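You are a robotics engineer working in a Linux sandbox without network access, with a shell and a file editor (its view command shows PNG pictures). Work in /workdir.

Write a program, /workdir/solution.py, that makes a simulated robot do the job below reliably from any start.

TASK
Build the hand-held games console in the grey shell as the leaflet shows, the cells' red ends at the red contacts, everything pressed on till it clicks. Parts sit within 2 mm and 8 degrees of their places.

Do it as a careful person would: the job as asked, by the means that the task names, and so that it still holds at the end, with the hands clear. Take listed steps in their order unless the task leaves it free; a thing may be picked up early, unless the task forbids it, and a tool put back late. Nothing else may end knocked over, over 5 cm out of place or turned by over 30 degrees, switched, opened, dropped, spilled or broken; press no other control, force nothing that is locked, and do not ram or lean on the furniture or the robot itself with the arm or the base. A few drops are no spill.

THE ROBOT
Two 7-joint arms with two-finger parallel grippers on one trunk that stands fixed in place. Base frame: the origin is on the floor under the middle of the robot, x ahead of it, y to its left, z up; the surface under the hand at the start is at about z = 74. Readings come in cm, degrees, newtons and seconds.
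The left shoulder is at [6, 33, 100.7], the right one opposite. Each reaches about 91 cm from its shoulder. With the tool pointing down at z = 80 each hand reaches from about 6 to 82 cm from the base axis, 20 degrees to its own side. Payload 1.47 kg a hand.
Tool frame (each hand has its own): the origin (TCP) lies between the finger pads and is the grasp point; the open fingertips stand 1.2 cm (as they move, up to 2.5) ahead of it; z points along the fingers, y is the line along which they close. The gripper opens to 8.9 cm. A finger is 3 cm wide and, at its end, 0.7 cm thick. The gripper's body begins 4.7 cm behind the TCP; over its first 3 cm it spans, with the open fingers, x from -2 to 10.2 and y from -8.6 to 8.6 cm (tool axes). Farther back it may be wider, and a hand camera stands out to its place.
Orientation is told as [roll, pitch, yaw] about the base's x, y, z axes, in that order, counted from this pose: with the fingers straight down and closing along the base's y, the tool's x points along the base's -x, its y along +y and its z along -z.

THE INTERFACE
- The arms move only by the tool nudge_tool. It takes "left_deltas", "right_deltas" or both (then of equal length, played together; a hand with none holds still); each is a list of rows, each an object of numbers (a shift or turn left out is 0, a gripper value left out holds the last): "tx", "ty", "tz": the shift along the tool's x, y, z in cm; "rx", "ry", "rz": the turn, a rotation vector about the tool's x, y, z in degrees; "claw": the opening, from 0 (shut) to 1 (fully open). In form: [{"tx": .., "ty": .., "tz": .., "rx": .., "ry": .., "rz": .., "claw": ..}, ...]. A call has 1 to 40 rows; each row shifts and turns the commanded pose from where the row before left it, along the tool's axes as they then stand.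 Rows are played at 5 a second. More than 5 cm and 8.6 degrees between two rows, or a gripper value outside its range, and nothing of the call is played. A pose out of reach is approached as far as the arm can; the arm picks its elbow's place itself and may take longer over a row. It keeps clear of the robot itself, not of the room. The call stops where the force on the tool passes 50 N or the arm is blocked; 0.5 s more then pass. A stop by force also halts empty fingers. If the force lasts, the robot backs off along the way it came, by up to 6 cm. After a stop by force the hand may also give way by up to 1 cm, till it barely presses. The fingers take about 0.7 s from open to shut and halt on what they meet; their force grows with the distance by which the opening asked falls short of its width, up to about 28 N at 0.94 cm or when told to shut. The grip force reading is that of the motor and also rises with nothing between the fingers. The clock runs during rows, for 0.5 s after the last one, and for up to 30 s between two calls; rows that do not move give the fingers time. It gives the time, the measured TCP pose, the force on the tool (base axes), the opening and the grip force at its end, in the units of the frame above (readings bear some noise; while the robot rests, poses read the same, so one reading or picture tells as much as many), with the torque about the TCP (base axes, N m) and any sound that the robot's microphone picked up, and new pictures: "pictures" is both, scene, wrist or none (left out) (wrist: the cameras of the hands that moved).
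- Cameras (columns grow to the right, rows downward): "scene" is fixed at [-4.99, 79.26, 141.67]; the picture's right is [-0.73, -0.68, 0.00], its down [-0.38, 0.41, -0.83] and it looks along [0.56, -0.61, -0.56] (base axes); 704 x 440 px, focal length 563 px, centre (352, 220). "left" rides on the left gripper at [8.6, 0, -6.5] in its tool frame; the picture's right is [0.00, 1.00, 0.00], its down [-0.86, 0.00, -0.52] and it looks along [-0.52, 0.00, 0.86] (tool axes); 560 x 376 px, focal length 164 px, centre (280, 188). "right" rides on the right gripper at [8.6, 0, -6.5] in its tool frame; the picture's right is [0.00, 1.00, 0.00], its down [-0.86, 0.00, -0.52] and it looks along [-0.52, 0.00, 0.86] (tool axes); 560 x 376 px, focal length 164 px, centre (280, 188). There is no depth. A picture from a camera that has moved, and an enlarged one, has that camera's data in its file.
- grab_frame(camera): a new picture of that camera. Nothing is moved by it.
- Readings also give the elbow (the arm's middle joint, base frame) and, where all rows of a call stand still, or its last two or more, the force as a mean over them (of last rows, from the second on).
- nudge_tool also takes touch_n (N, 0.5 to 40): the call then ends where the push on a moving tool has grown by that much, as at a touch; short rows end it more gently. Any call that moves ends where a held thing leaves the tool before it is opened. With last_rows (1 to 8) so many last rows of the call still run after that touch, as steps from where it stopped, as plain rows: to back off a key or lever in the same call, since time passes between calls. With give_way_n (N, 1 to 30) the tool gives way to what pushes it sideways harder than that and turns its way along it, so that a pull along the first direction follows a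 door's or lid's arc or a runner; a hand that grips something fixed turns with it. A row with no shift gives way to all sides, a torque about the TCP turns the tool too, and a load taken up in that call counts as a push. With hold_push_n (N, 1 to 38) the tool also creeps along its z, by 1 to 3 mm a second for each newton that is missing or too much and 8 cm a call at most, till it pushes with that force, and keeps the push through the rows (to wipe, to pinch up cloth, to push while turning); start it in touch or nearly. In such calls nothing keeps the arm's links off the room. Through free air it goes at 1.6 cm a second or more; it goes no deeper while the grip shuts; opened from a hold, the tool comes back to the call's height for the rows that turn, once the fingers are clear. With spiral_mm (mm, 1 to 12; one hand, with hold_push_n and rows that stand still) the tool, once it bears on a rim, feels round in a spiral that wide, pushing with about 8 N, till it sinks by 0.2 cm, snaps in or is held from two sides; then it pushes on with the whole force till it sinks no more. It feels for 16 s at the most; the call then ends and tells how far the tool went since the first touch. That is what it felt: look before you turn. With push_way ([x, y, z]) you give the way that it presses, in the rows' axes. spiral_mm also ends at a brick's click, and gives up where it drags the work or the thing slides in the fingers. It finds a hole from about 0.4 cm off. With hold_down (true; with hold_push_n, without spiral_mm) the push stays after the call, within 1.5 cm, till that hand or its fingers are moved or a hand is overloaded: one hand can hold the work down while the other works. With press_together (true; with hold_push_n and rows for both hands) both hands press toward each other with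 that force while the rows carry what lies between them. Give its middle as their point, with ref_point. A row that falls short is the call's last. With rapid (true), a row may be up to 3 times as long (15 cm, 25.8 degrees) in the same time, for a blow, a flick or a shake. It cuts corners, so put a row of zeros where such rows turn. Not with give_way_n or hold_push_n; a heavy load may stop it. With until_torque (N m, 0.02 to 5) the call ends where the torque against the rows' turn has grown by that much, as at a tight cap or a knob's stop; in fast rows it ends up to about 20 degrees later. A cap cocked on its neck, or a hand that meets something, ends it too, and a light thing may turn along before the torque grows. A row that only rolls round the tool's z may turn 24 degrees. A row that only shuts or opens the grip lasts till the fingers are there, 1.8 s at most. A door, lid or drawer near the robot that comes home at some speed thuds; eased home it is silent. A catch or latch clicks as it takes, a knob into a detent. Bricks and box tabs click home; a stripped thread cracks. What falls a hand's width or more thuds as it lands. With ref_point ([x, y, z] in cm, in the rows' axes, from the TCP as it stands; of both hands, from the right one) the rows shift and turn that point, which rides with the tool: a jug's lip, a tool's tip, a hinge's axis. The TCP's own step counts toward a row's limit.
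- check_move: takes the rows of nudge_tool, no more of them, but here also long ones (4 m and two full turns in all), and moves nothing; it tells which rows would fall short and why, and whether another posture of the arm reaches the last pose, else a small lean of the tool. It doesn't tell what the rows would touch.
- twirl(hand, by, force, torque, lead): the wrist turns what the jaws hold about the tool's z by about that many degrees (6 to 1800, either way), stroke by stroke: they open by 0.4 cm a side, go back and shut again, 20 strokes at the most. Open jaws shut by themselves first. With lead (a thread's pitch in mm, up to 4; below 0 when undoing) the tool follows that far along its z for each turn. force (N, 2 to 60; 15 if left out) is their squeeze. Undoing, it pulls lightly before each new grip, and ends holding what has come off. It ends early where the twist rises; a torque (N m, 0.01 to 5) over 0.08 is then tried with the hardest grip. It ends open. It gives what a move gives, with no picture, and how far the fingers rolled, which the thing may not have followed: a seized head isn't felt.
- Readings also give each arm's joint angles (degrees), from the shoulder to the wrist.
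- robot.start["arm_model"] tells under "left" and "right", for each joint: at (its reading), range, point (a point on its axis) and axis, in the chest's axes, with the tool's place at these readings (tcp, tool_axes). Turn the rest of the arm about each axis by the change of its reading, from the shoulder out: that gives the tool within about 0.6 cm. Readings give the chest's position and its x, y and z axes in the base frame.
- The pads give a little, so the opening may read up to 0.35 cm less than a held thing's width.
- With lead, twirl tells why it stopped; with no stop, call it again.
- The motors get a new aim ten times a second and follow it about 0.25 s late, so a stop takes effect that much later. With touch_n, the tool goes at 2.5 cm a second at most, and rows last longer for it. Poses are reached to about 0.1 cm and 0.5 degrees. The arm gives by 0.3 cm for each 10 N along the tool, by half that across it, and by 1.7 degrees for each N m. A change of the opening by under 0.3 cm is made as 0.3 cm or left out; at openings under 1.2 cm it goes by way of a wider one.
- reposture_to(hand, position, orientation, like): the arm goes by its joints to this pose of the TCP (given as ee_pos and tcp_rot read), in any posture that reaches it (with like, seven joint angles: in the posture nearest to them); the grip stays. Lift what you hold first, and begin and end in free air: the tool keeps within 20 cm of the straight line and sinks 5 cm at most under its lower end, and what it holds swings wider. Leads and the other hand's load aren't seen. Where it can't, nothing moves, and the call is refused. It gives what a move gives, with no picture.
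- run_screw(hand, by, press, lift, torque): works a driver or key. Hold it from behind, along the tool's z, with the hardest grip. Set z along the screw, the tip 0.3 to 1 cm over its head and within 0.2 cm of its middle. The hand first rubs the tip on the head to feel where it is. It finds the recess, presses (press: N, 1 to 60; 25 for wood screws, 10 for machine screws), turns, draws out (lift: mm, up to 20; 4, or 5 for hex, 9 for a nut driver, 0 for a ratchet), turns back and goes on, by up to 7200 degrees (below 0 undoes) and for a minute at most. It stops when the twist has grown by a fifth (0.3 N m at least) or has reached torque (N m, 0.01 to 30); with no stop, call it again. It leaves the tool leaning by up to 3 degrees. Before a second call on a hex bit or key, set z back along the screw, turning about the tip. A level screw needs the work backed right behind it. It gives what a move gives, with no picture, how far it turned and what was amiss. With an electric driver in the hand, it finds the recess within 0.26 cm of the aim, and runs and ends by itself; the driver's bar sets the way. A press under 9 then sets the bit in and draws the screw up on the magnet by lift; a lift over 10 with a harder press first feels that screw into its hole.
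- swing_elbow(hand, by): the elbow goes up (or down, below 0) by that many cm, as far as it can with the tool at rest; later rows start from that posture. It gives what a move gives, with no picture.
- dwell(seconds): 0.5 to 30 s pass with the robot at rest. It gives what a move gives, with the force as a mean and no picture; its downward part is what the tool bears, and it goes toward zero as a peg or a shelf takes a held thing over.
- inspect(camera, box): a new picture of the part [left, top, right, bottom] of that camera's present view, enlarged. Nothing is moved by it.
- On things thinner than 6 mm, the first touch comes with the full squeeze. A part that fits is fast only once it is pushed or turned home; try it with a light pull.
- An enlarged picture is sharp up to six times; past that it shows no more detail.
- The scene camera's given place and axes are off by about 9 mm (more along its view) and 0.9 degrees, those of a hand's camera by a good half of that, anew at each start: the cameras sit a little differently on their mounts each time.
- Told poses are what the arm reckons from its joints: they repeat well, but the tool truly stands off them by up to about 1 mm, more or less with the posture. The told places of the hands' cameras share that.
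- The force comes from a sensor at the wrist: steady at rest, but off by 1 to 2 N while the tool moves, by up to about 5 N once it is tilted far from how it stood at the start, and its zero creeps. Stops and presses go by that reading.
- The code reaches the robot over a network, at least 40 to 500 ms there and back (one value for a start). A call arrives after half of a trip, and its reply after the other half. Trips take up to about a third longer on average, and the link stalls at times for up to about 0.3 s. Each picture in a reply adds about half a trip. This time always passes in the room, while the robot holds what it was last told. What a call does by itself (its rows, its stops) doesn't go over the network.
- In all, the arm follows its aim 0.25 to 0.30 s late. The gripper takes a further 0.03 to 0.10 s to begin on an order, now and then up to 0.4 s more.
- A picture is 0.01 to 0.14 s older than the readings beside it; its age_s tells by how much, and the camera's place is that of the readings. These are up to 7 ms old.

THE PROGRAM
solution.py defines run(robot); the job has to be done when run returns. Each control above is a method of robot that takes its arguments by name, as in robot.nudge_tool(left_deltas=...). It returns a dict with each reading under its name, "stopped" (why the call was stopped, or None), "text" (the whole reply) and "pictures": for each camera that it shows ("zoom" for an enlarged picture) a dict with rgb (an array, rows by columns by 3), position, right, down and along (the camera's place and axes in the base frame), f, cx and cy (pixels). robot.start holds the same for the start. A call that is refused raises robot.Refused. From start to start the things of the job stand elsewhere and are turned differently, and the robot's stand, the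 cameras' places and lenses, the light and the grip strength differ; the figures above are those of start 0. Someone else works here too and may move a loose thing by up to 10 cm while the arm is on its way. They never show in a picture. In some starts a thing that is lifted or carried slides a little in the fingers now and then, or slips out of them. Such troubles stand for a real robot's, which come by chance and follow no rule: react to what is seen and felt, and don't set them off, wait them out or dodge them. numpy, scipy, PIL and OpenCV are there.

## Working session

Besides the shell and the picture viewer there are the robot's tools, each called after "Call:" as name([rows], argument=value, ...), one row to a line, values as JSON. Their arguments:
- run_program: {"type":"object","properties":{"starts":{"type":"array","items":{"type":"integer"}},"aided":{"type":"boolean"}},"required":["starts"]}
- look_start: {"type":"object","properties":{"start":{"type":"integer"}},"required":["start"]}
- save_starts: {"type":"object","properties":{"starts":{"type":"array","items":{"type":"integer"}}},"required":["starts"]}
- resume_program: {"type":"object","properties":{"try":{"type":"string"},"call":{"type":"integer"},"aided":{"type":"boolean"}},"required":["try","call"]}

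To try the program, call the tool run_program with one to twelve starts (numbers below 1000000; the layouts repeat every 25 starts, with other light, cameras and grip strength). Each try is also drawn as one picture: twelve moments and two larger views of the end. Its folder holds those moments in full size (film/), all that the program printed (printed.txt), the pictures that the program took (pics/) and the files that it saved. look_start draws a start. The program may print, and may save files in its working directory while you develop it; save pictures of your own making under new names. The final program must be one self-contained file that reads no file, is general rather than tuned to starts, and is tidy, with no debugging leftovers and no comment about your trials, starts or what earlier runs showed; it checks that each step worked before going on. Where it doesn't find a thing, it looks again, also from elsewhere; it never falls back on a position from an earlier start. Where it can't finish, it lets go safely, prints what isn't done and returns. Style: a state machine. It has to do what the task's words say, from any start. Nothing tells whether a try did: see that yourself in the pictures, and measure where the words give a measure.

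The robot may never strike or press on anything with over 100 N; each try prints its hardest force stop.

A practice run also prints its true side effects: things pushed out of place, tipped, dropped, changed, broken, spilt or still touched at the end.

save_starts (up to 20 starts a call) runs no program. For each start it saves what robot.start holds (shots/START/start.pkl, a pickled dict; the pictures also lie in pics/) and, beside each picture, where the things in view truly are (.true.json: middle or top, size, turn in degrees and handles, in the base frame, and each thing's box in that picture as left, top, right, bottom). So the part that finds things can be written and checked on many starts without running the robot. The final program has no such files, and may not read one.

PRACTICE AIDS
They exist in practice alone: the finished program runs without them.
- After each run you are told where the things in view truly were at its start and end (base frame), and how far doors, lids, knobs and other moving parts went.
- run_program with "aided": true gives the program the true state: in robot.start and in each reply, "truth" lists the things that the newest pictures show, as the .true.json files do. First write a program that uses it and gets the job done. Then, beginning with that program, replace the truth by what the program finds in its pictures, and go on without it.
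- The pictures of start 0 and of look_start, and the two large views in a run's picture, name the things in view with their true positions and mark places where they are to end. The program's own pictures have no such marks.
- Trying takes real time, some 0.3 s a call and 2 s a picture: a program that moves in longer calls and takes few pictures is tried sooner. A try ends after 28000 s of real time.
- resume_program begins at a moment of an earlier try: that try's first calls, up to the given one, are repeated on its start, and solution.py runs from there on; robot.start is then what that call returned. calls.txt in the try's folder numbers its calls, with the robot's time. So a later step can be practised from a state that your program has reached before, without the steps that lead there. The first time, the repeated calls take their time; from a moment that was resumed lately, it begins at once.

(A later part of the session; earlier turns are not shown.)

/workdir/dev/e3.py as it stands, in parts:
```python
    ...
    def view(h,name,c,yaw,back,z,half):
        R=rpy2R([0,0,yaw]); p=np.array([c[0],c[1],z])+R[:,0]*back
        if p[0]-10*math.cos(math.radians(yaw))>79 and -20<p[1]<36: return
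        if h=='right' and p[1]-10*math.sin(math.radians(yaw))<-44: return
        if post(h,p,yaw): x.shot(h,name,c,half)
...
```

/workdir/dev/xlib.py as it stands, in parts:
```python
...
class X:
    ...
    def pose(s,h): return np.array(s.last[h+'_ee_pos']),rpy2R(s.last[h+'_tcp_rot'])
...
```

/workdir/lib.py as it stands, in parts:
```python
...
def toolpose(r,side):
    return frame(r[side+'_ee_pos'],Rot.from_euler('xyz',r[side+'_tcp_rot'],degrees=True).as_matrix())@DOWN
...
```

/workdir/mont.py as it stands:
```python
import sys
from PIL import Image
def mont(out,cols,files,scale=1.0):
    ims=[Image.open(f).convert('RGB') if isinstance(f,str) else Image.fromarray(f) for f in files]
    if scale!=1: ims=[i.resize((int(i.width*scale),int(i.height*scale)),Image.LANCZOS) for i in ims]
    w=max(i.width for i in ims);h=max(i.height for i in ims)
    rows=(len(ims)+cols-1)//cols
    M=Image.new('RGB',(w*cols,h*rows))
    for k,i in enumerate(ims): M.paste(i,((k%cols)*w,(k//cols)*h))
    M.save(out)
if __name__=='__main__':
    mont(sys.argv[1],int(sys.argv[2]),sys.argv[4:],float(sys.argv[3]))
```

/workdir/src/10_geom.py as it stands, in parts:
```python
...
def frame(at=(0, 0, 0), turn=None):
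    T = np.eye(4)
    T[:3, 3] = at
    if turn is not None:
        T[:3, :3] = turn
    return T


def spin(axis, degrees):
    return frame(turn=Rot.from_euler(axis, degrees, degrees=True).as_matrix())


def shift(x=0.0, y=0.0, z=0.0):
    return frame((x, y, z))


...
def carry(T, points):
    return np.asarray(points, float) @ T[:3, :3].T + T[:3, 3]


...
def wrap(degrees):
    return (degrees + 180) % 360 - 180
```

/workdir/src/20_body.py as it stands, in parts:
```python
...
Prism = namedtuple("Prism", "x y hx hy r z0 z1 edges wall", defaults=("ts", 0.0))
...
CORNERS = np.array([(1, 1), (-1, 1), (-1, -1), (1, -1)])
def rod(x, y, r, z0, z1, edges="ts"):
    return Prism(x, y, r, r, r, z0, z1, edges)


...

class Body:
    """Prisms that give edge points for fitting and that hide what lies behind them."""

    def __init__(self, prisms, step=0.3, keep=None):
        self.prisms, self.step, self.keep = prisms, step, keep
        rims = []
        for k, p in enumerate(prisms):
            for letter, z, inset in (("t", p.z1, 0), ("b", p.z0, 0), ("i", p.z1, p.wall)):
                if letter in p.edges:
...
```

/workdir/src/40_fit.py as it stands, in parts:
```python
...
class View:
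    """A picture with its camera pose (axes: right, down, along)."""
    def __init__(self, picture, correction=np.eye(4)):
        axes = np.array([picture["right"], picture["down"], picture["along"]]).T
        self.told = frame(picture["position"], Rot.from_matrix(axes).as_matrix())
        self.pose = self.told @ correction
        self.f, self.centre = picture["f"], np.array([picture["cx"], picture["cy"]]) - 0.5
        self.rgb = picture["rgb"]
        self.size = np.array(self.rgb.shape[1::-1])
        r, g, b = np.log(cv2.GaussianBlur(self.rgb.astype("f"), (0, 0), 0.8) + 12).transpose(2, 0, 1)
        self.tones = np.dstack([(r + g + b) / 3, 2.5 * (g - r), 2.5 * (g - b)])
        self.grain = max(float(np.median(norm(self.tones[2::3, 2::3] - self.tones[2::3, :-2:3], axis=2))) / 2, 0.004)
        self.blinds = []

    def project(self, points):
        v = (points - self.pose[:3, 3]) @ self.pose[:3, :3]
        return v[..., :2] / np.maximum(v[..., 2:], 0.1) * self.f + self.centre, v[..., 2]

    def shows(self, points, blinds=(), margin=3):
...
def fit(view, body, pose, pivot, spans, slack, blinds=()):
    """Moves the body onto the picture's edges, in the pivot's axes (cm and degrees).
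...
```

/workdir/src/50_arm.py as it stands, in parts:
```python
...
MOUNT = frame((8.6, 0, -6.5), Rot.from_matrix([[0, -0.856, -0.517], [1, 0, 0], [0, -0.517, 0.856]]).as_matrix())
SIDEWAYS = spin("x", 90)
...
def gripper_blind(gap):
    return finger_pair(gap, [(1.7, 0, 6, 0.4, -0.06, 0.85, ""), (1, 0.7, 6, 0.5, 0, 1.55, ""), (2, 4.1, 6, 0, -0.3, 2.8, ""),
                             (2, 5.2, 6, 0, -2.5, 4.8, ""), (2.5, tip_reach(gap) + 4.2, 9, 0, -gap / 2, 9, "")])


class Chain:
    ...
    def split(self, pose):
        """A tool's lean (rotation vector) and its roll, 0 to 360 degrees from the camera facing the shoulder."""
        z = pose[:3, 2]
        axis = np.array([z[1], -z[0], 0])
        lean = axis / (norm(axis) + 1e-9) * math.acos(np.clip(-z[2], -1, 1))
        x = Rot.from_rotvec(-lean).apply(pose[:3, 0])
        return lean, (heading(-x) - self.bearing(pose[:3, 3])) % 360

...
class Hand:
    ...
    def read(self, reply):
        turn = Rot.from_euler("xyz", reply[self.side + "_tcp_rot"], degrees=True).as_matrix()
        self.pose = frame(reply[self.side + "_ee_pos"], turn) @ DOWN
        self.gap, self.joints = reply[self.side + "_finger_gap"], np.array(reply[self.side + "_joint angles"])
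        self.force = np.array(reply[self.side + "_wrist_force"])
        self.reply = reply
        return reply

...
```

```bash
cd /workdir; ls runs; cat runs/*_start9/calls.log | cut -c1-200
```

```text
002_start1
003_start0
004_start0
005_start0
006_start0
007_start0
009_start1
009_start10
009_start11
009_start3
009_start4
009_start6
009_start7
009_start9
#1 t2.9 nudge {'rapid': True} r n10 [65.98, -20.05, 94.98] [0.0, 20.0, 179.9] F[-0.5, 0.4, 0.2] g8.88/0 J3 -12 J7 15  rt3.5
#2 t2.9 inspe {'camera': 'right'} rt0.8
#3 t4.5 nudge {'rapid': True} r n4 [52.95, -20.0, 95.95] [0.2, 10.0, 179.9] F[-0.1, 0.2, 0.2] g8.88/0 J3 -10 J7 20  rt1.3
#4 t4.5 inspe {'camera': 'right'} rt0.9
#5 t6.1 nudge {'rapid': True} r n4 [41.94, -20.12, 97.0] [-0.5, 0.0, -179.7] F[-0.1, -0.2, -0.2] g8.88/0 J3 -11 J7 22  rt2.1
#6 t6.1 inspe {'camera': 'right'} rt1.2
#7 t6.1 inspe {'camera': 'right'} rt0.9
   > True [ 0.25 -0.29 -0.15] [0.02 0.11 0.06]
#8 t8.0 nudge {'rapid': True} r n4 [44.01, -32.0, 96.99] [0.0, 0.1, 179.9] F[0.1, 0.4, 0.0] g8.88/0 J3 -20 J7 8  rt2.3
#9 t11.3 nudge {'rapid': True} l n13 [41.93, 7.94, 97.0] [0.0, -0.1, 179.8] F[-0.2, 0.3, 0.2] g8.88/0 J3 21 J7 32  rt4.4
#10 t11.3 inspe {'camera': 'left'} rt1.3
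#11 t11.3 inspe {'camera': 'left'} rt1.0
   > True [ 0.24  0.12 -0.54] [ 0.12 -0.14 -0.51]
#12 t13.1 nudge {'rapid': True} l n4 [53.01, 8.09, 95.94] [-0.3, 9.8, -179.8] F[0.4, 0.3, 0.1] g8.88/0 J3 20 J7 36  rt2.1
#13 t13.1 inspe {'camera': 'left'} rt1.0
#14 t14.7 nudge {'rapid': True} l n4 [66.03, 8.06, 95.05] [0.1, 19.8, 179.9] F[0.1, 0.0, 0.2] g8.88/0 J3 15 J7 37  rt2.1
#15 t14.7 inspe {'camera': 'left'} rt1.2
#16 t17.3 nudge {'rapid': True} l n8 [65.8, 38.0, 95.05] [-0.1, 20.1, 179.9] F[0.3, -0.1, 0.0] g8.88/0 J3 10 J7 -5  rt2.8
#17 t17.3 inspe {'camera': 'left'} rt1.2
#18 t18.9 nudge {'rapid': True} l n4 [52.97, 37.87, 95.98] [-0.2, 10.0, -179.9] F[-0.1, -0.1, 0.0] g8.88/0 J3 10 J7 -8  rt2.2
#19 t18.9 inspe {'camera': 'left'} rt0.9
#20 t20.5 nudge {'rapid': True} l n4 [41.97, 38.04, 96.99] [0.1, 0.2, -179.9] F[0.1, 0.0, -0.1] g8.88/0 J3 7 J7 -10  rt2.2
#21 t20.5 inspe {'camera': 'left'} rt0.7
```

```bash
cd /workdir && cat >> lib.py <<'EOF'
def survey_views(s,run=9):
    L=pickle.load(open('/workdir/runs/%03d_start%d/log.pkl'%(run,s),'rb')); cal={k:r for n,k,r in L if n=='cal'}
    off={h:L[0][2]['pictures'][h]['position']-(toolpose(L[0][2],h)@MOUNT)[:3,3] for h in cal}
    V=[];T={}
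    for n,k,r in L:
        if n=='cal': continue
        for t in r.get('truth') or []: T[(t['name'],round(t['centre'][0]),round(t['centre'][1]))]=t
        if n=='inspect' and k['box'][1]==0:
            h=k['camera']; p=r['pictures']['zoom']; v=View(dict(p,position=p['position']-off[h]),cal[h]); v.blinds=[(gripper_blind(8.88),v.told@inv(MOUNT)@SIDEWAYS)]; V.append(v)
    return V,list(T.values())
EOF
python -c "
from lib import *
V,T=survey_views(11); mont('v/a.png',3,[v.rgb for v in V]); print([(t['name'],t['centre']) for t in T if 'button' in t['name']], T[0])"
```

```text
[('yellow button', [71.2, 8.5, 74.7]), ('red button', [83.5, -21.4, 74.7])] {'name': 'grey console shell', 'centre': [57.8, 14.6, 75.4], 'size': [22.6, 9.2, 2.8], 'yaw': -130.0, 'tilt': 0, 'foot_top_z': [74.0, 76.8]}
```

View /workdir/v/a.png

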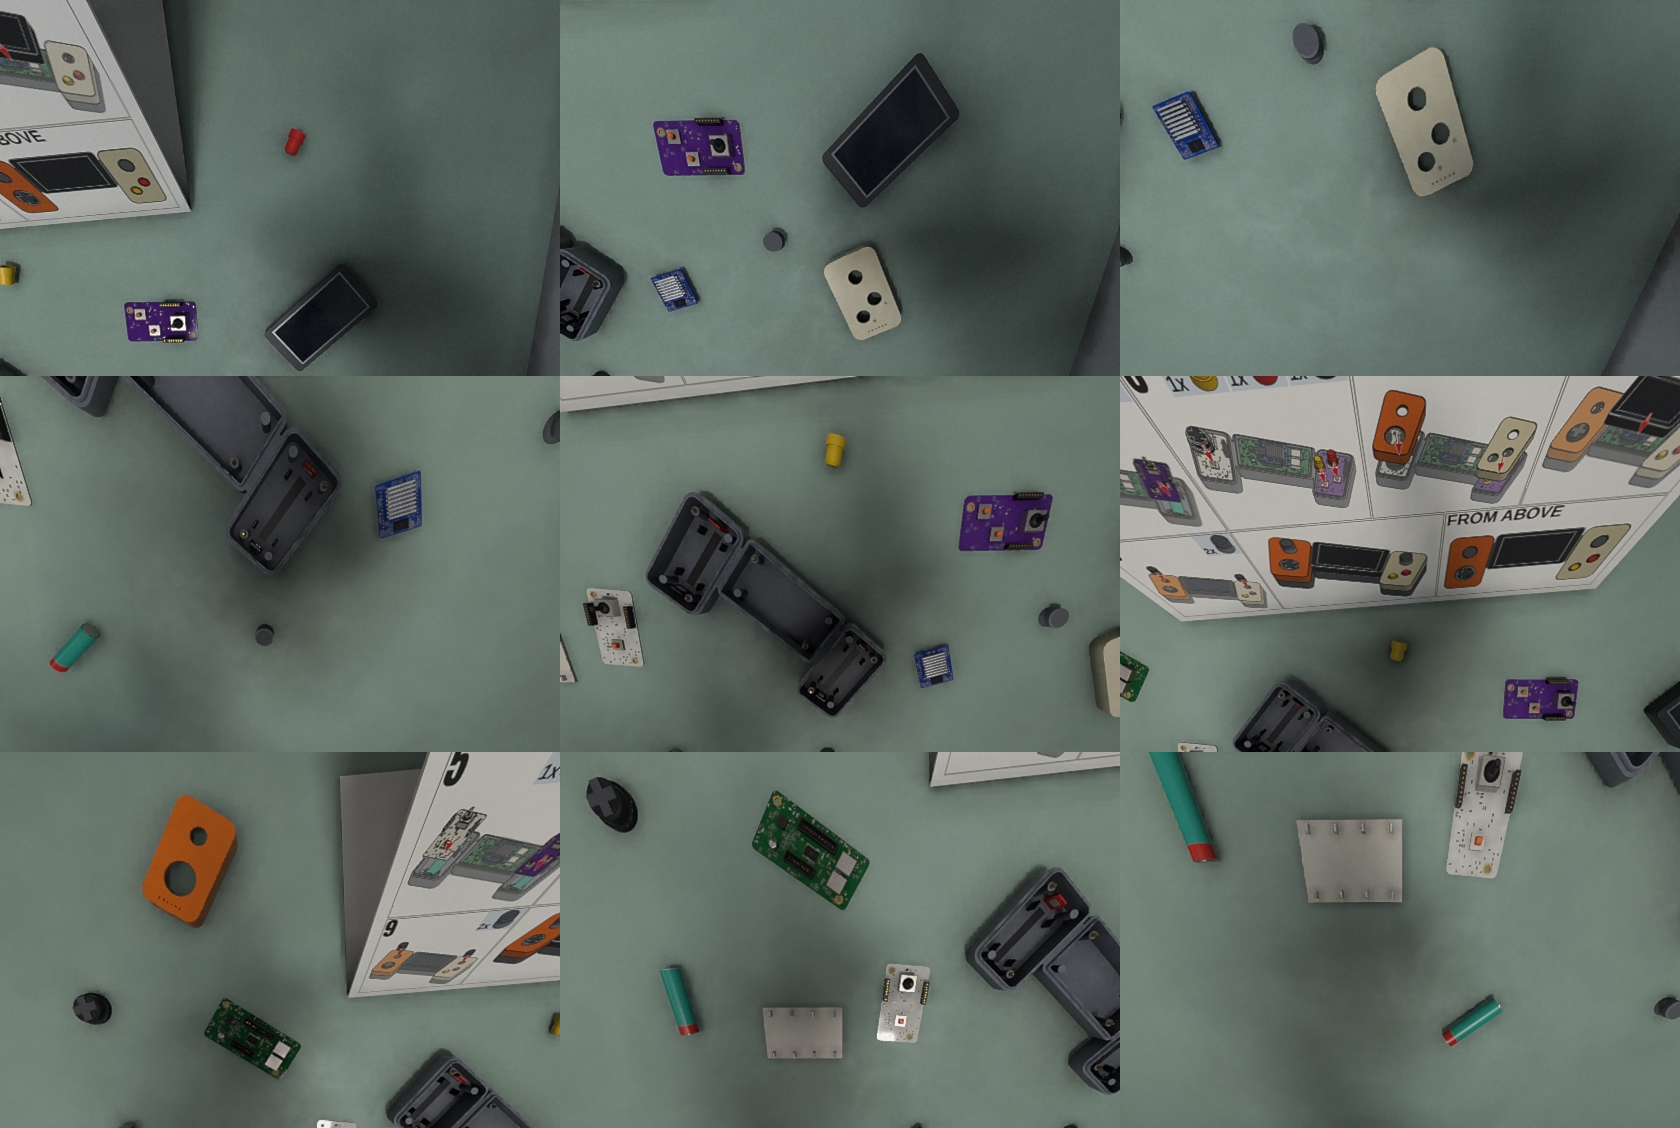

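```bash
cd /workdir && cat >> lib.py <<'EOF'
KIND={'grey console shell':'shell','green main board':'main','white key board':'white','purple key board':'purple','teal lithium cell':'cell','blue computer module':'module','black direction pad':'pad','red button':'red','yellow button':'yellow','orange grip cover':'orange','cream grip cover':'cream','black screen cover':'screen','grey thumb cap':'cap','cream cell rest':'rest'}
EOF
cat > t.py <<'EOF'
from lib import *
S={}
def box(x0,x1,y0,y1,z): return np.array([(x,y,z) for x in np.linspace(x0,x1,6) for y in np.linspace(y0,y1,6)])
R={'shell':[('shell',box(-4,4,.5,3,.3)),('shellbay',box(7,10,-3,3,.5))],'main':[('green',box(-4.4,-2.2,-1.4,1.2,.15)),('usb',box(2.7,3.5,.4,1.2,.82)),('socket',box(-1.5,1.5,1.1,1.5,.74))],'white':[('white',box(-1.8,1.8,-.6,.2,.15)),('joy',box(-.3,.3,1.9,2.5,1.3))],'purple':[('purple',box(-1.8,-.2,-1.2,.2,.15))],
 'module':[('blue',box(-1.8,1.8,1.3,1.6,.68)),('sink',box(-.5,1.3,-.9,.9,1.35))],'pad':[('pad',box(-.8,.8,-.8,.8,1.7))],'red':[('red',box(-.3,.3,-.3,.3,1.2))],'yellow':[('yellow',box(-.3,.3,-.3,.3,1.2))],'orange':[('orange',box(1.6,2.4,-3,3,1.85))],'cream':[('cream',box(-2.4,-1.8,-3,3,1.85))],
 'screen':[('screen',box(-4,4,-2,2,1.88))],'cap':[('cap',box(-.45,.45,-.45,.45,1.6))],'rest':[('rest',box(-3.8,-3,-1.5,1.5,.4))],'cell':[('teal',box(-.4,.4,-1.5,1.5,1.7)),('tip+',box(-.3,.3,2.6,2.9,1.6)),('tip-',box(-.3,.3,-2.9,-2.6,1.6))]}
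for s in (1,3,4,6,7,9,10,11):
    V,T=survey_views(s)
    for v in V:
        lg=np.log(cv2.GaussianBlur(v.rgb.astype('f'),(0,0),1)+6); F=np.dstack([lg[...,0]-lg[...,1],lg[...,2]-lg[...,1],lg.mean(2)])
        m=(F[...,0]<-.08)&(F[...,1]<-.03); t=np.median(F[m],0)
        if v is V[2] or v is V[8]: print(s,t,np.percentile(F[m]-t,[2,98],axis=0).T.ravel())
        for th in T:
            if th['name'] not in KIND: continue
            P=shift(*th['centre'][:2],74+(.4 if th['centre'][2]>75.2 and 'cell' in th['name'] else 0))@spin('z',th['yaw'])
            for n,p in R[KIND[th['name']]]:
                w=carry(P,p); ok=v.shows(w)
                if ok.all():
                    uv=np.round(v.project(w)[0]).astype(int); S.setdefault(n,[]).append(np.median(F[uv[:,1],uv[:,0]],0)-t)
for n,a in S.items():
    a=np.array(a); print('%-8s'%n,len(a),*[np.round(np.percentile(a[:,k],[0,10,50,90,100]),2) for k in range(3)])
EOF
python t.py
```

```text
1 [-0.136 -0.064  4.786] [-0.025  0.019 -0.016  0.02  -0.642  0.168]
1 [-0.118 -0.094  4.77 ] [-0.07   0.019 -0.015  0.011 -0.388  0.084]
3 [-0.099 -0.124  4.627] [-0.029  0.018 -0.02   0.026 -0.574  0.287]
3 [-0.097 -0.132  4.912] [-0.074  0.013 -0.018  0.014 -0.496  0.118]
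4 [-0.107 -0.068  4.824] [-0.02   0.017 -0.019  0.016 -0.55   0.235]
4 [-0.091 -0.08   4.832] [-0.572  0.011 -0.242  0.012 -0.819  0.097]
6 [-0.111 -0.109  4.712] [-0.035  0.02  -0.018  0.028 -0.687  0.171]
6 [-0.112 -0.13   4.968] [-0.022  0.016 -0.016  0.015 -0.499  0.098]
7 [-0.098 -0.083  4.647] [-0.034  0.016 -0.021  0.028 -0.637  0.211]
7 [-0.087 -0.096  4.841] [-0.852  0.007 -0.043  0.009 -0.417  0.133]
9 [-0.114 -0.045  4.614] [-0.027  0.02  -0.02   0.014 -0.605  0.139]
9 [-0.089 -0.059  4.793] [-0.016  0.009 -0.025  0.014 -0.398  0.128]
10 [-0.09  -0.112  4.569] [-0.016  0.01  -0.017  0.017 -0.399  0.315]
10 [-0.096 -0.095  4.87 ] [-0.179  0.013 -0.02   0.01  -0.494  0.112]
11 [-0.145 -0.058  4.755] [-0.027  0.017 -0.013  0.018 -0.699  0.166]
11 [-0.122 -0.081  4.769] [-0.096  0.019 -0.014  0.01  -0.434  0.1  ]
shell    22 [0.08 0.08 0.09 0.11 0.12] [0.11 0.12 0.14 0.15 0.16] [-0.88 -0.83 -0.47 -0.35 -0.32]
shellbay 20 [0.09 0.09 0.1  0.12 0.13] [0.09 0.11 0.13 0.14 0.14] [-1.45 -0.98 -0.84 -0.52 -0.35]
blue     23 [-0.05 -0.03  0.02  0.09  0.1 ] [0.22 0.27 0.42 0.48 0.49] [-0.81 -0.7  -0.48 -0.15 -0.1 ]
cream    18 [0.16 0.16 0.17 0.18 0.18] [-0.06 -0.06 -0.06 -0.05 -0.  ] [0.19 0.24 0.33 0.5  0.53]
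cap      31 [0.07 0.08 0.1  0.11 0.11] [0.11 0.11 0.12 0.14 0.15] [-0.87 -0.68 -0.4  -0.24 -0.11]
purple   24 [0.54 0.59 0.68 0.75 0.79] [0.79 0.87 0.99 1.08 1.12] [-0.85 -0.77 -0.59 -0.47 -0.28]
sink     22 [0.09 0.09 0.11 0.12 0.13] [0.06 0.08 0.1  0.12 0.12] [-0.57 -0.45 -0.04  0.46  0.58]
red      28 [1.   1.01 1.17 1.39 1.46] [-0.01 -0.    0.03  0.04  0.04] [-0.92 -0.6  -0.38 -0.17 -0.12]
screen   17 [0.01 0.02 0.04 0.06 0.06] [0.15 0.18 0.22 0.24 0.25] [-1.47 -1.4  -1.28 -1.16 -1.13]
teal     37 [-0.98 -0.9  -0.69 -0.5  -0.49] [-0.04 -0.04 -0.02 -0.01 -0.  ] [-0.66 -0.53 -0.29 -0.17 -0.11]
tip+     39 [0.76 0.79 1.09 1.28 1.37] [-0.05 -0.03  0.02  0.05  0.06] [-0.82 -0.7  -0.45 -0.23 -0.15]
tip-     36 [-0.93 -0.79 -0.53 -0.39 -0.35] [-0.04 -0.03 -0.02  0.    0.01] [-0.63 -0.42 -0.28 -0.07  0.02]
pad      16 [0.1  0.11 0.11 0.12 0.12] [0.09 0.1  0.12 0.13 0.13] [-0.89 -0.77 -0.59 -0.38 -0.3 ]
yellow   24 [0.29 0.29 0.31 0.32 0.33] [-1.59 -1.42 -1.12 -0.94 -0.83] [-0.73 -0.38 -0.13  0.13  0.2 ]
rest     15 [-0.68 -0.17  0.14  0.15  0.16] [-0.02  0.    0.02  0.03  0.03] [-0.19 -0.12  0.07  0.2   0.22]
white    23 [0.11 0.12 0.13 0.14 0.14] [0.03 0.03 0.04 0.05 0.05] [-0.17  0.13  0.28  0.38  0.59]
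green    19 [-0.38 -0.35 -0.26 -0.18 -0.09] [-0.33 -0.3  -0.27 -0.23 -0.17] [-1.25 -0.94 -0.76 -0.65 -0.62]
usb      19 [0.15 0.16 0.16 0.17 0.17] [0.03 0.03 0.04 0.04 0.05] [-0.13 -0.09  0.08  0.29  0.45]
socket   21 [0.14 0.15 0.19 0.21 0.25] [-0.17 -0.12 -0.07 -0.02  0.02] [-1.72 -1.59 -1.41 -1.17 -0.96]
orange   13 [0.7  0.76 0.79 0.81 0.82] [-1.36 -1.3  -1.   -0.85 -0.54] [-0.84 -0.77 -0.53 -0.38 -0.35]
joy      21 [0.12 0.12 0.14 0.17 0.17] [0.   0.03 0.05 0.07 0.09] [-1.55 -1.42 -1.25 -1.15 -1.12]
```

```bash
cd /workdir && cat > src/30_parts.py <<'EOF'


# ---------------------------------------------------------------- the kit

def ring(x, y, r, z):
    return rod(x, y, r, z, z, "t")


class Kind:
    """A sort of part: its shape, its colours (main colour first) and the ways it can rest on a table."""

    def __init__(self, prisms, paint, turn=360, lying=None, step=0.2):
        self.body, self.turn = Body(prisms, step), turn
        self.paint = [(colours.split(), [corners(p) for p in patches]) for colours, patches in paint.items()]
        self.hull = np.vstack([corners(p) for p in prisms])
        self.height, self.radius = self.hull[:, 2].max(), norm(self.hull[:, :2], axis=1).max()
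        self.stances = {"upright": np.eye(4)}
        if lying:
            self.stances["lying"] = self.resting(spin("y", lying))

    def resting(self, turn):
        points = carry(turn, self.hull)
        return frame(-np.r_[(points.min(0) + points.max(0))[:2] / 2, points[:, 2].min()]) @ turn


def shell_kind():
    prisms, posts = [], [(4.2, 3.4), (-4.2, 3.4), (3.9, 0), (-3.9, 0)]
    prisms += [Prism(0, 1.7, 5.5, 2.9, 0.5, 0, 2.25, "tb", 0.4), Prism(0, 1.7, 5.28, 2.68, 0.28, 2.25, 2.56, "ti", 0.18)]
    for x in (-8.5, 8.5):
        prisms += [Prism(x, 0, 2.8, 4.6, 1, 0, 2.25, "tbs", 0.4), Prism(x, 0, 2.57, 4.37, 0.78, 2.25, 2.56, "ti", 0.17)]
        posts += [(x + 1.6, 3.3), (x - 1.6, 3.3), (x + 1.3, -3.3), (x - 1.3, -3.3)]
    floor = [Prism(x, 0, 0.4, 2.81, 0, 0.22, 0.22, "t") for x in (-8.5, 8.5)]
    return Kind(prisms + floor + [rod(x, y, 0.345, 0.2, 2.25, "t") for x, y in posts], {"dark": prisms}, step=0.3)


def key_board_kind(colour, side, switches):
    board, stick = Prism(0, 0, 2.2, 3.9, 0.4, 0, 0.15, "tb"), rod(0, 2.2, 0.24, 1.5, 2.55, "s")
    headers = [Prism(x, 1.4, 0.13, 1.09, 0, 0.15, 1) for x in (-2.01, 2.01)]
    box, ball = Prism(0, 2.2, 0.8, 0.8, 0, 0.15, 1.16, "tbs"), ring(0, 2.2, 0.58, 1.2)
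    keys = [Prism(x, y, 0.57, 0.57, 0, 0.15, 0.45, "tb") for x, y in switches]
    stems = [rod(x, y, 0.235, 0.5, 1, "s") for x, y in switches]
    holes = [ring(1.6 * side, 3.3, 0.19, 0.15), ring(-1.3 * side, -3.3, 0.19, 0.15)]
    return Kind([board, box, ball, stick, *headers, *keys, *stems, *holes],
                {colour: [board], "light dark cream orange": [box, *keys], "dark": [*headers, ball, stick]})


def main_board_kind():
    board, ports = Prism(0, 0, 4.8, 2.3, 0.4, 0, 0.15, "tb"), [Prism(3.1, y, 0.72, 0.66, 0, 0.15, 0.82, "tb") for y in (0.8, -0.8)]
    sockets = [Prism(0, 1.3, 1.81, 0.42, 0, 0.15, 0.74, "tbs"), Prism(-0.4, -1.3, 1.41, 0.42, 0, 0.15, 0.74, "tbs")]
    return Kind([board, *ports, *sockets, ring(-4.2, 1.7, 0.19, 0.15), ring(3.9, -1.7, 0.19, 0.15)],
                {"green": [board], "dark green": sockets, "light dark": ports})


def module_kind():
    board, sink = Prism(0, 0, 2, 1.8, 0.2, 0.55, 0.68, "tb"), Prism(0.4, 0, 1.1, 1.1, 0, 0.68, 1.35)
    return Kind([board, sink, Prism(-1.39, 0, 0.4, 0.65, 0, 0.68, 0.78, "t")], {"blue": [board], "light dark": [sink]}, step=0.12)


def cover_kind(colour, *holes):
    lid, holes = Prism(0, 0, 2.8, 4.6, 1, 0, 1.85, "tbs"), [ring(x, y, r, 1.85) for x, y, r in holes]
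    return Kind([lid, *holes], {colour: [lid], "table dark green": holes})


def plain_kind(colour, prisms, **options):
    return Kind(prisms, {colour: prisms}, **options)


def button_kind(colour):
    return plain_kind(colour, [rod(0, 0, 0.785, 0, 0.65, "tbs"), rod(0, 0, 0.65, 0.65, 1.72), rod(0, 0, 0.5, 1.72, 1.9, "t")],
                      turn=0, lying=97, step=0.1)


def cell_kind():
    can, tip = rod(0, 0, 0.92, -3.25, 2.39, "tbs"), rod(0, 0, 0.92, 2.39, 3.15)
    return Kind([can, tip], {"teal": [can], "red": [tip]}, turn=0, lying=90, step=0.15)


KINDS = dict(
    shell=shell_kind(), cell=cell_kind(), main=main_board_kind(), module=module_kind(),
    white=key_board_kind("light", -1, [(0, -1.6)]), purple=key_board_kind("purple", 1, [(0.9, -0.7), (-0.9, -2.1)]),
    yellow=button_kind("yellow"), red=button_kind("red"),
    pad=plain_kind("dark", [rod(0, 0, 1.59, 0, 0.63, "tbs"), rod(0, 0, 1.35, 0.63, 1.54), Prism(0, 0, 1.15, 0.385, 0, 1.55, 1.9, "t"),
                            Prism(0, 0, 0.385, 1.15, 0, 1.55, 1.9, "t")], turn=90, step=0.12),
    orange=cover_kind("orange", (0, 2.2, 0.725), (0, -1.6, 1.43)),
    cream=cover_kind("cream", (0, 2.2, 0.725), (0.9, -0.7, 0.725), (-0.9, -2.1, 0.725)),
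    screen=plain_kind("dark", [Prism(0, 0, 5.5, 2.9, 0.5, 0, 1.86, "tbs"), Prism(0, 0, 4.65, 2.42, 0, 1.88, 1.88, "t"),
                               Prism(0, 0, 4.48, 2.26, 0, 1.88, 1.88, "t")], turn=180),
    cap=plain_kind("dark", [rod(0, 0, 0.98, 0, 0.1, "b"), rod(0, 0, 0.95, 0.92, 1.52, "tbs"), rod(0, 0, 0.83, 1.52, 1.64, "t")],
                   turn=0, step=0.1),
    rest=plain_kind("light teal red", [Prism(0, 0, 4.2, 2.8, 0, 0, 0.4, "tb")], turn=180))
EOF
python - <<'EOF'
s=open('/workdir/src/20_body.py').read()
s=s.replace('''class Body:''','''def corners(p):
    """Points that span a prism."""
    a = np.radians([0, 30, 60, 90])
    arc = np.c_[np.cos(a), np.sin(a)] * p.r + (p.hx - p.r, p.hy - p.r)
    plan = np.unique(np.vstack([arc * c for c in CORNERS]).round(3), axis=0) + (p.x, p.y)
    return np.vstack([np.c_[plan, np.full(len(plan), z)] for z in {p.z0, p.z1}])


class Body:''')
open('/workdir/src/20_body.py','w').write(s)
EOF
cat > src/45_find.py <<'EOF'


# ---------------------------------------------------------------- finding parts by colour

# name, log(red / green), log(blue / green), log brightness (all against the table), spread of hue and of brightness
SWATCHES = [("table", 0, 0, -0.1, 0.04, 0.7), ("table", 0.01, 0.01, -0.9, 0.04, 0.7),
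            ("dark", 0.1, 0.125, -0.6, 0.045, 0.6), ("dark", 0.1, 0.12, -1.5, 0.07, 0.5),
            ("light", 0.135, 0.04, 0.2, 0.04, 0.45), ("cream", 0.17, -0.06, 0.2, 0.04, 0.7),
            ("green", -0.25, -0.26, -0.8, 0.12, 0.7), ("teal", -0.65, -0.02, -0.3, 0.2, 1), ("teal", -0.3, 0, -0.3, 0.08, 1),
            ("blue", -0.15, 0.65, -0.6, 0.2, 0.7), ("blue", 0, 0.38, -0.4, 0.1, 0.5),
            ("purple", 0.65, 0.95, -0.6, 0.22, 1), ("purple", 0.38, 0.5, -0.4, 0.12, 1),
            ("red", 1.15, 0.02, -0.5, 0.22, 1), ("red", 0.58, 0.05, -0.5, 0.12, 1),
            ("yellow", 0.31, -1.15, -0.2, 0.2, 1), ("yellow", 0.26, -0.55, -0.1, 0.11, 1),
            ("orange", 0.8, -1.05, -0.5, 0.2, 1), ("orange", 0.6, -0.5, -0.4, 0.13, 1)]
COLOURS = sorted({swatch[0] for swatch in SWATCHES}) + ["unseen"]
TABLE, UNSEEN = COLOURS.index("table"), COLOURS.index("unseen")


def hues(view):
    r, g, b = np.log(cv2.GaussianBlur(view.rgb.astype("f"), (0, 0), 1.0) + 6).transpose(2, 0, 1)
    return np.dstack([r - g, b - g, (r + g + b) / 3])


def table_hue(view):
    """The commonest colour of a picture that shows mostly table."""
    pixels = hues(view)[::3, ::3].reshape(-1, 3)
    for width in (0.1, 0.04):
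        pixels = pixels[norm(pixels[:, :2] - np.median(pixels[:, :2], 0), axis=1) < width]
    return np.median(pixels, 0)


def colour_labels(view):
    h = hues(view) - view.table.astype("f")
    plain = h[..., 2][norm(h[..., :2], axis=2) < 0.04]
    if plain.size > 5000:
        h[..., 2] -= np.median(plain)
    cost = [((h[..., 0] - u) ** 2 + (h[..., 1] - v) ** 2) / spread ** 2 + ((h[..., 2] - light) / span) ** 2 + 1.5 * math.log(spread)
            for _, u, v, light, spread, span in SWATCHES]
    return np.array([COLOURS.index(swatch[0]) for swatch in SWATCHES], "u1")[np.argmin(cost, 0)]


class Grid:
    """Square cells on a level plane; arrays over it are indexed by y, then x."""

    def __init__(self, low, high, pitch, z):
        self.low, self.pitch, self.z = np.array(low, float), pitch, z
        self.shape = tuple(np.ceil((np.array(high) - low) / pitch).astype(int)[::-1] + 1)

    def place(self, iy, ix):
        return np.stack([self.low[0] + self.pitch * ix, self.low[1] + self.pitch * iy, self.z + 0.0 * ix], -1)

    def cell(self, points):
        index = np.round((points[..., :2] - self.low) / self.pitch).astype(int)
        return index[..., 1].clip(0, self.shape[0] - 1), index[..., 0].clip(0, self.shape[1] - 1)

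    def colours(self, view):
        if view.labels is None:
            view.labels = colour_labels(view)
        points = self.place(*np.indices(self.shape)).reshape(-1, 3)
        ok = view.shows(points, margin=0)
        u, v = view.project(points[ok])[0].round().astype(int).T
        labels = np.full(len(points), UNSEEN, "u1")
        labels[ok] = view.labels[v, u]
        return labels.reshape(self.shape)

    def draw(self, kind, pose, eye):
        """The part's patches of paint, numbered from 1, as this eye sees them against the plane."""
        canvas = np.zeros(self.shape, "u1")
        for k, (_, patches) in enumerate(kind.paint, 1):
            for patch in patches:
                p = carry(pose, patch) - eye
                flat = eye[:2] + p[:, :2] * (self.z - eye[2]) / p[:, 2:]
                cv2.fillConvexPoly(canvas, cv2.convexHull(((flat - self.low) / self.pitch * 16).astype(np.int32)), k, shift=4)
        return canvas


def among(labels, colours):
    return np.isin(labels, [COLOURS.index(c) for c in colours]).astype("f")


def grown(mask, cells):
    return cv2.dilate(mask.astype("u1"), cv2.getStructuringElement(cv2.MORPH_ELLIPSE, (2 * cells + 1,) * 2)) > 0


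def blobs(view, grid, labels, kind, stance):
    """Places that hold about as much of the part's main colour as the part would."""
    reach = norm(carry(kind.stances[stance], kind.hull)[:, :2], axis=1).max()
    sigma = 0.6 * reach / grid.pitch
    probe = Grid((-3 * reach,) * 2, (3 * reach,) * 2, grid.pitch, 0)
    expected = cv2.GaussianBlur((probe.draw(kind, kind.stances[stance], np.array([0, 0, 25.0])) == 1).astype("f"), (0, 0), sigma).max()
    share = cv2.GaussianBlur(among(labels, kind.paint[0][0][:1]), (0, 0), sigma) / expected
    peaks = (share == ndimage.maximum_filter(share, int(2 * sigma) + 1)) & (share > 0.3) & (share < min(2, 0.97 / expected))
    return [grid.place(*at) for at in np.argwhere(peaks)]


def match(view, kind, stance, seed, window, around=("table",)):
    """The turns and places near the seed at which the part's colours fit best, as (score, place on the table)."""
    rest, eye = kind.stances[stance], view.pose[:3, 3]
    hull = carry(rest, kind.hull)
    reach, top = norm(hull[:, :2], axis=1).max(), hull[:, 2].max()
    pitch, level = max(0.07, reach / 36), seed[2] + top / 2
    centre = eye[:2] + (seed[:2] - eye[:2]) * (level - eye[2]) / (seed[2] + 1 - eye[2])
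    half = reach + 5 * pitch + 0.6 * top * norm(centre - eye[:2]) / (eye[2] - level)
    stamp, n = Grid(centre - half, centre + half, pitch, level), int(window / pitch)
    labels = Grid(stamp.low - n * pitch, centre + half + n * pitch, pitch, level).colours(view)
    masks = [among(labels, colours) + np.float32(0.6) * (labels == UNSEEN) for colours in [around] + [p[0] for p in kind.paint]]
    found = []
    for yaw in np.arange(0, (kind.turn if stance == "upright" else 360) or 1, 6 if reach > 8 else 10):
        base = shift(*centre, seed[2]) @ spin("z", yaw)
        canvas = stamp.draw(kind, base @ rest, eye)
        regions = [grown(canvas, 4) & (canvas == 0)] + [canvas == k for k in range(1, len(masks))]
        weights = np.sqrt([region.sum() for region in regions])
        score = sum(w * np.log(cv2.matchTemplate(mask, region.astype("f"), cv2.TM_CCORR).clip(0, None) / w ** 2 + 0.03)
                    for mask, region, w in zip(masks, regions, weights) if w) / weights.sum()
        iy, ix = np.unravel_index(score.argmax(), score.shape)
        found.append((math.exp(score.max()), yaw, shift((ix - n) * pitch, (iy - n) * pitch) @ base))
    best = max(found, key=lambda f: f[0])
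    others = [f for f in found if abs(wrap(f[1] - best[1])) > 60 and f[0] > 0.93 * best[0]]
    return [(score, base) for score, _, base in [best] + sorted(others, key=lambda f: -f[0])[:1]]


Sighting = namedtuple("Sighting", "score kind stance base edge")


def trace(view, kind, stance, base, span, turn):
    """Fits the part's edges as it rests on the table, and gives its place there."""
    rest = kind.stances[stance]
    turn = turn if kind.turn or stance != "upright" else 0
    found = fit(view, kind.body, base @ rest, base, (span, span, 0, 0, 0, turn), (2 * span, 2 * span, 0, 0, 0, 2 * turn))
    return found._replace(pose=found.pose @ inv(rest))


def sightings(view, names, table, low=(15, -60), high=(105, 66), around=("table",)):
    """Everything in the picture that looks like one of the named kinds."""
    grid = Grid(low, high, 0.25, table + 1)
    labels = grid.colours(view)
    rows, columns = np.nonzero(labels != UNSEEN)
    if not len(rows):
        return []
    grid = Grid(grid.place(rows.min(), columns.min())[:2], high, grid.pitch, grid.z)
    labels, seen = labels[rows.min():rows.max() + 1, columns.min():columns.max() + 1], []
    for name in names:
        kind = KINDS[name]
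        for stance in kind.stances:
            for seed in blobs(view, grid, labels, kind, stance):
                for score, base in match(view, kind, stance, seed - (0, 0, 1), 0.7 + 0.35 * kind.radius, around):
                    if score > 0.55:
                        traced = trace(view, kind, stance, base, 0.25, 6)
                        seen.append(Sighting(score * traced.score ** 0.25, name, stance, traced.pose, traced.score))
    return sorted(seen, key=lambda s: -s.score)
EOF
sed -i 's/        self.blinds = \[\]$/        self.blinds, self.table, self.labels = [], None, None/' src/40_fit.py
cat > t.py <<'EOF'
from lib import *
PAL=dict(table=(90,140,110),dark=(20,20,20),light=(255,255,255),cream=(230,210,150),green=(0,200,0),teal=(0,220,220),blue=(0,0,255),purple=(160,0,255),red=(255,0,0),yellow=(255,255,0),orange=(255,128,0),unseen=(0,0,0))
P=np.array([PAL[c] for c in COLOURS],'u1'); ims=[]
for s,idx in ((11,(1,4,7)),(7,(0,4,7)),(3,(1,5,6)),(10,(1,4,6))):
    V,T=survey_views(s)
    for i in idx:
        v=V[i]; v.table=table_hue(V[2 if i<3 else 3]); ims.append(P[colour_labels(v)])
mont('v/a.png',3,ims,.9)
EOF
python t.py
```

```text
(no output)
```

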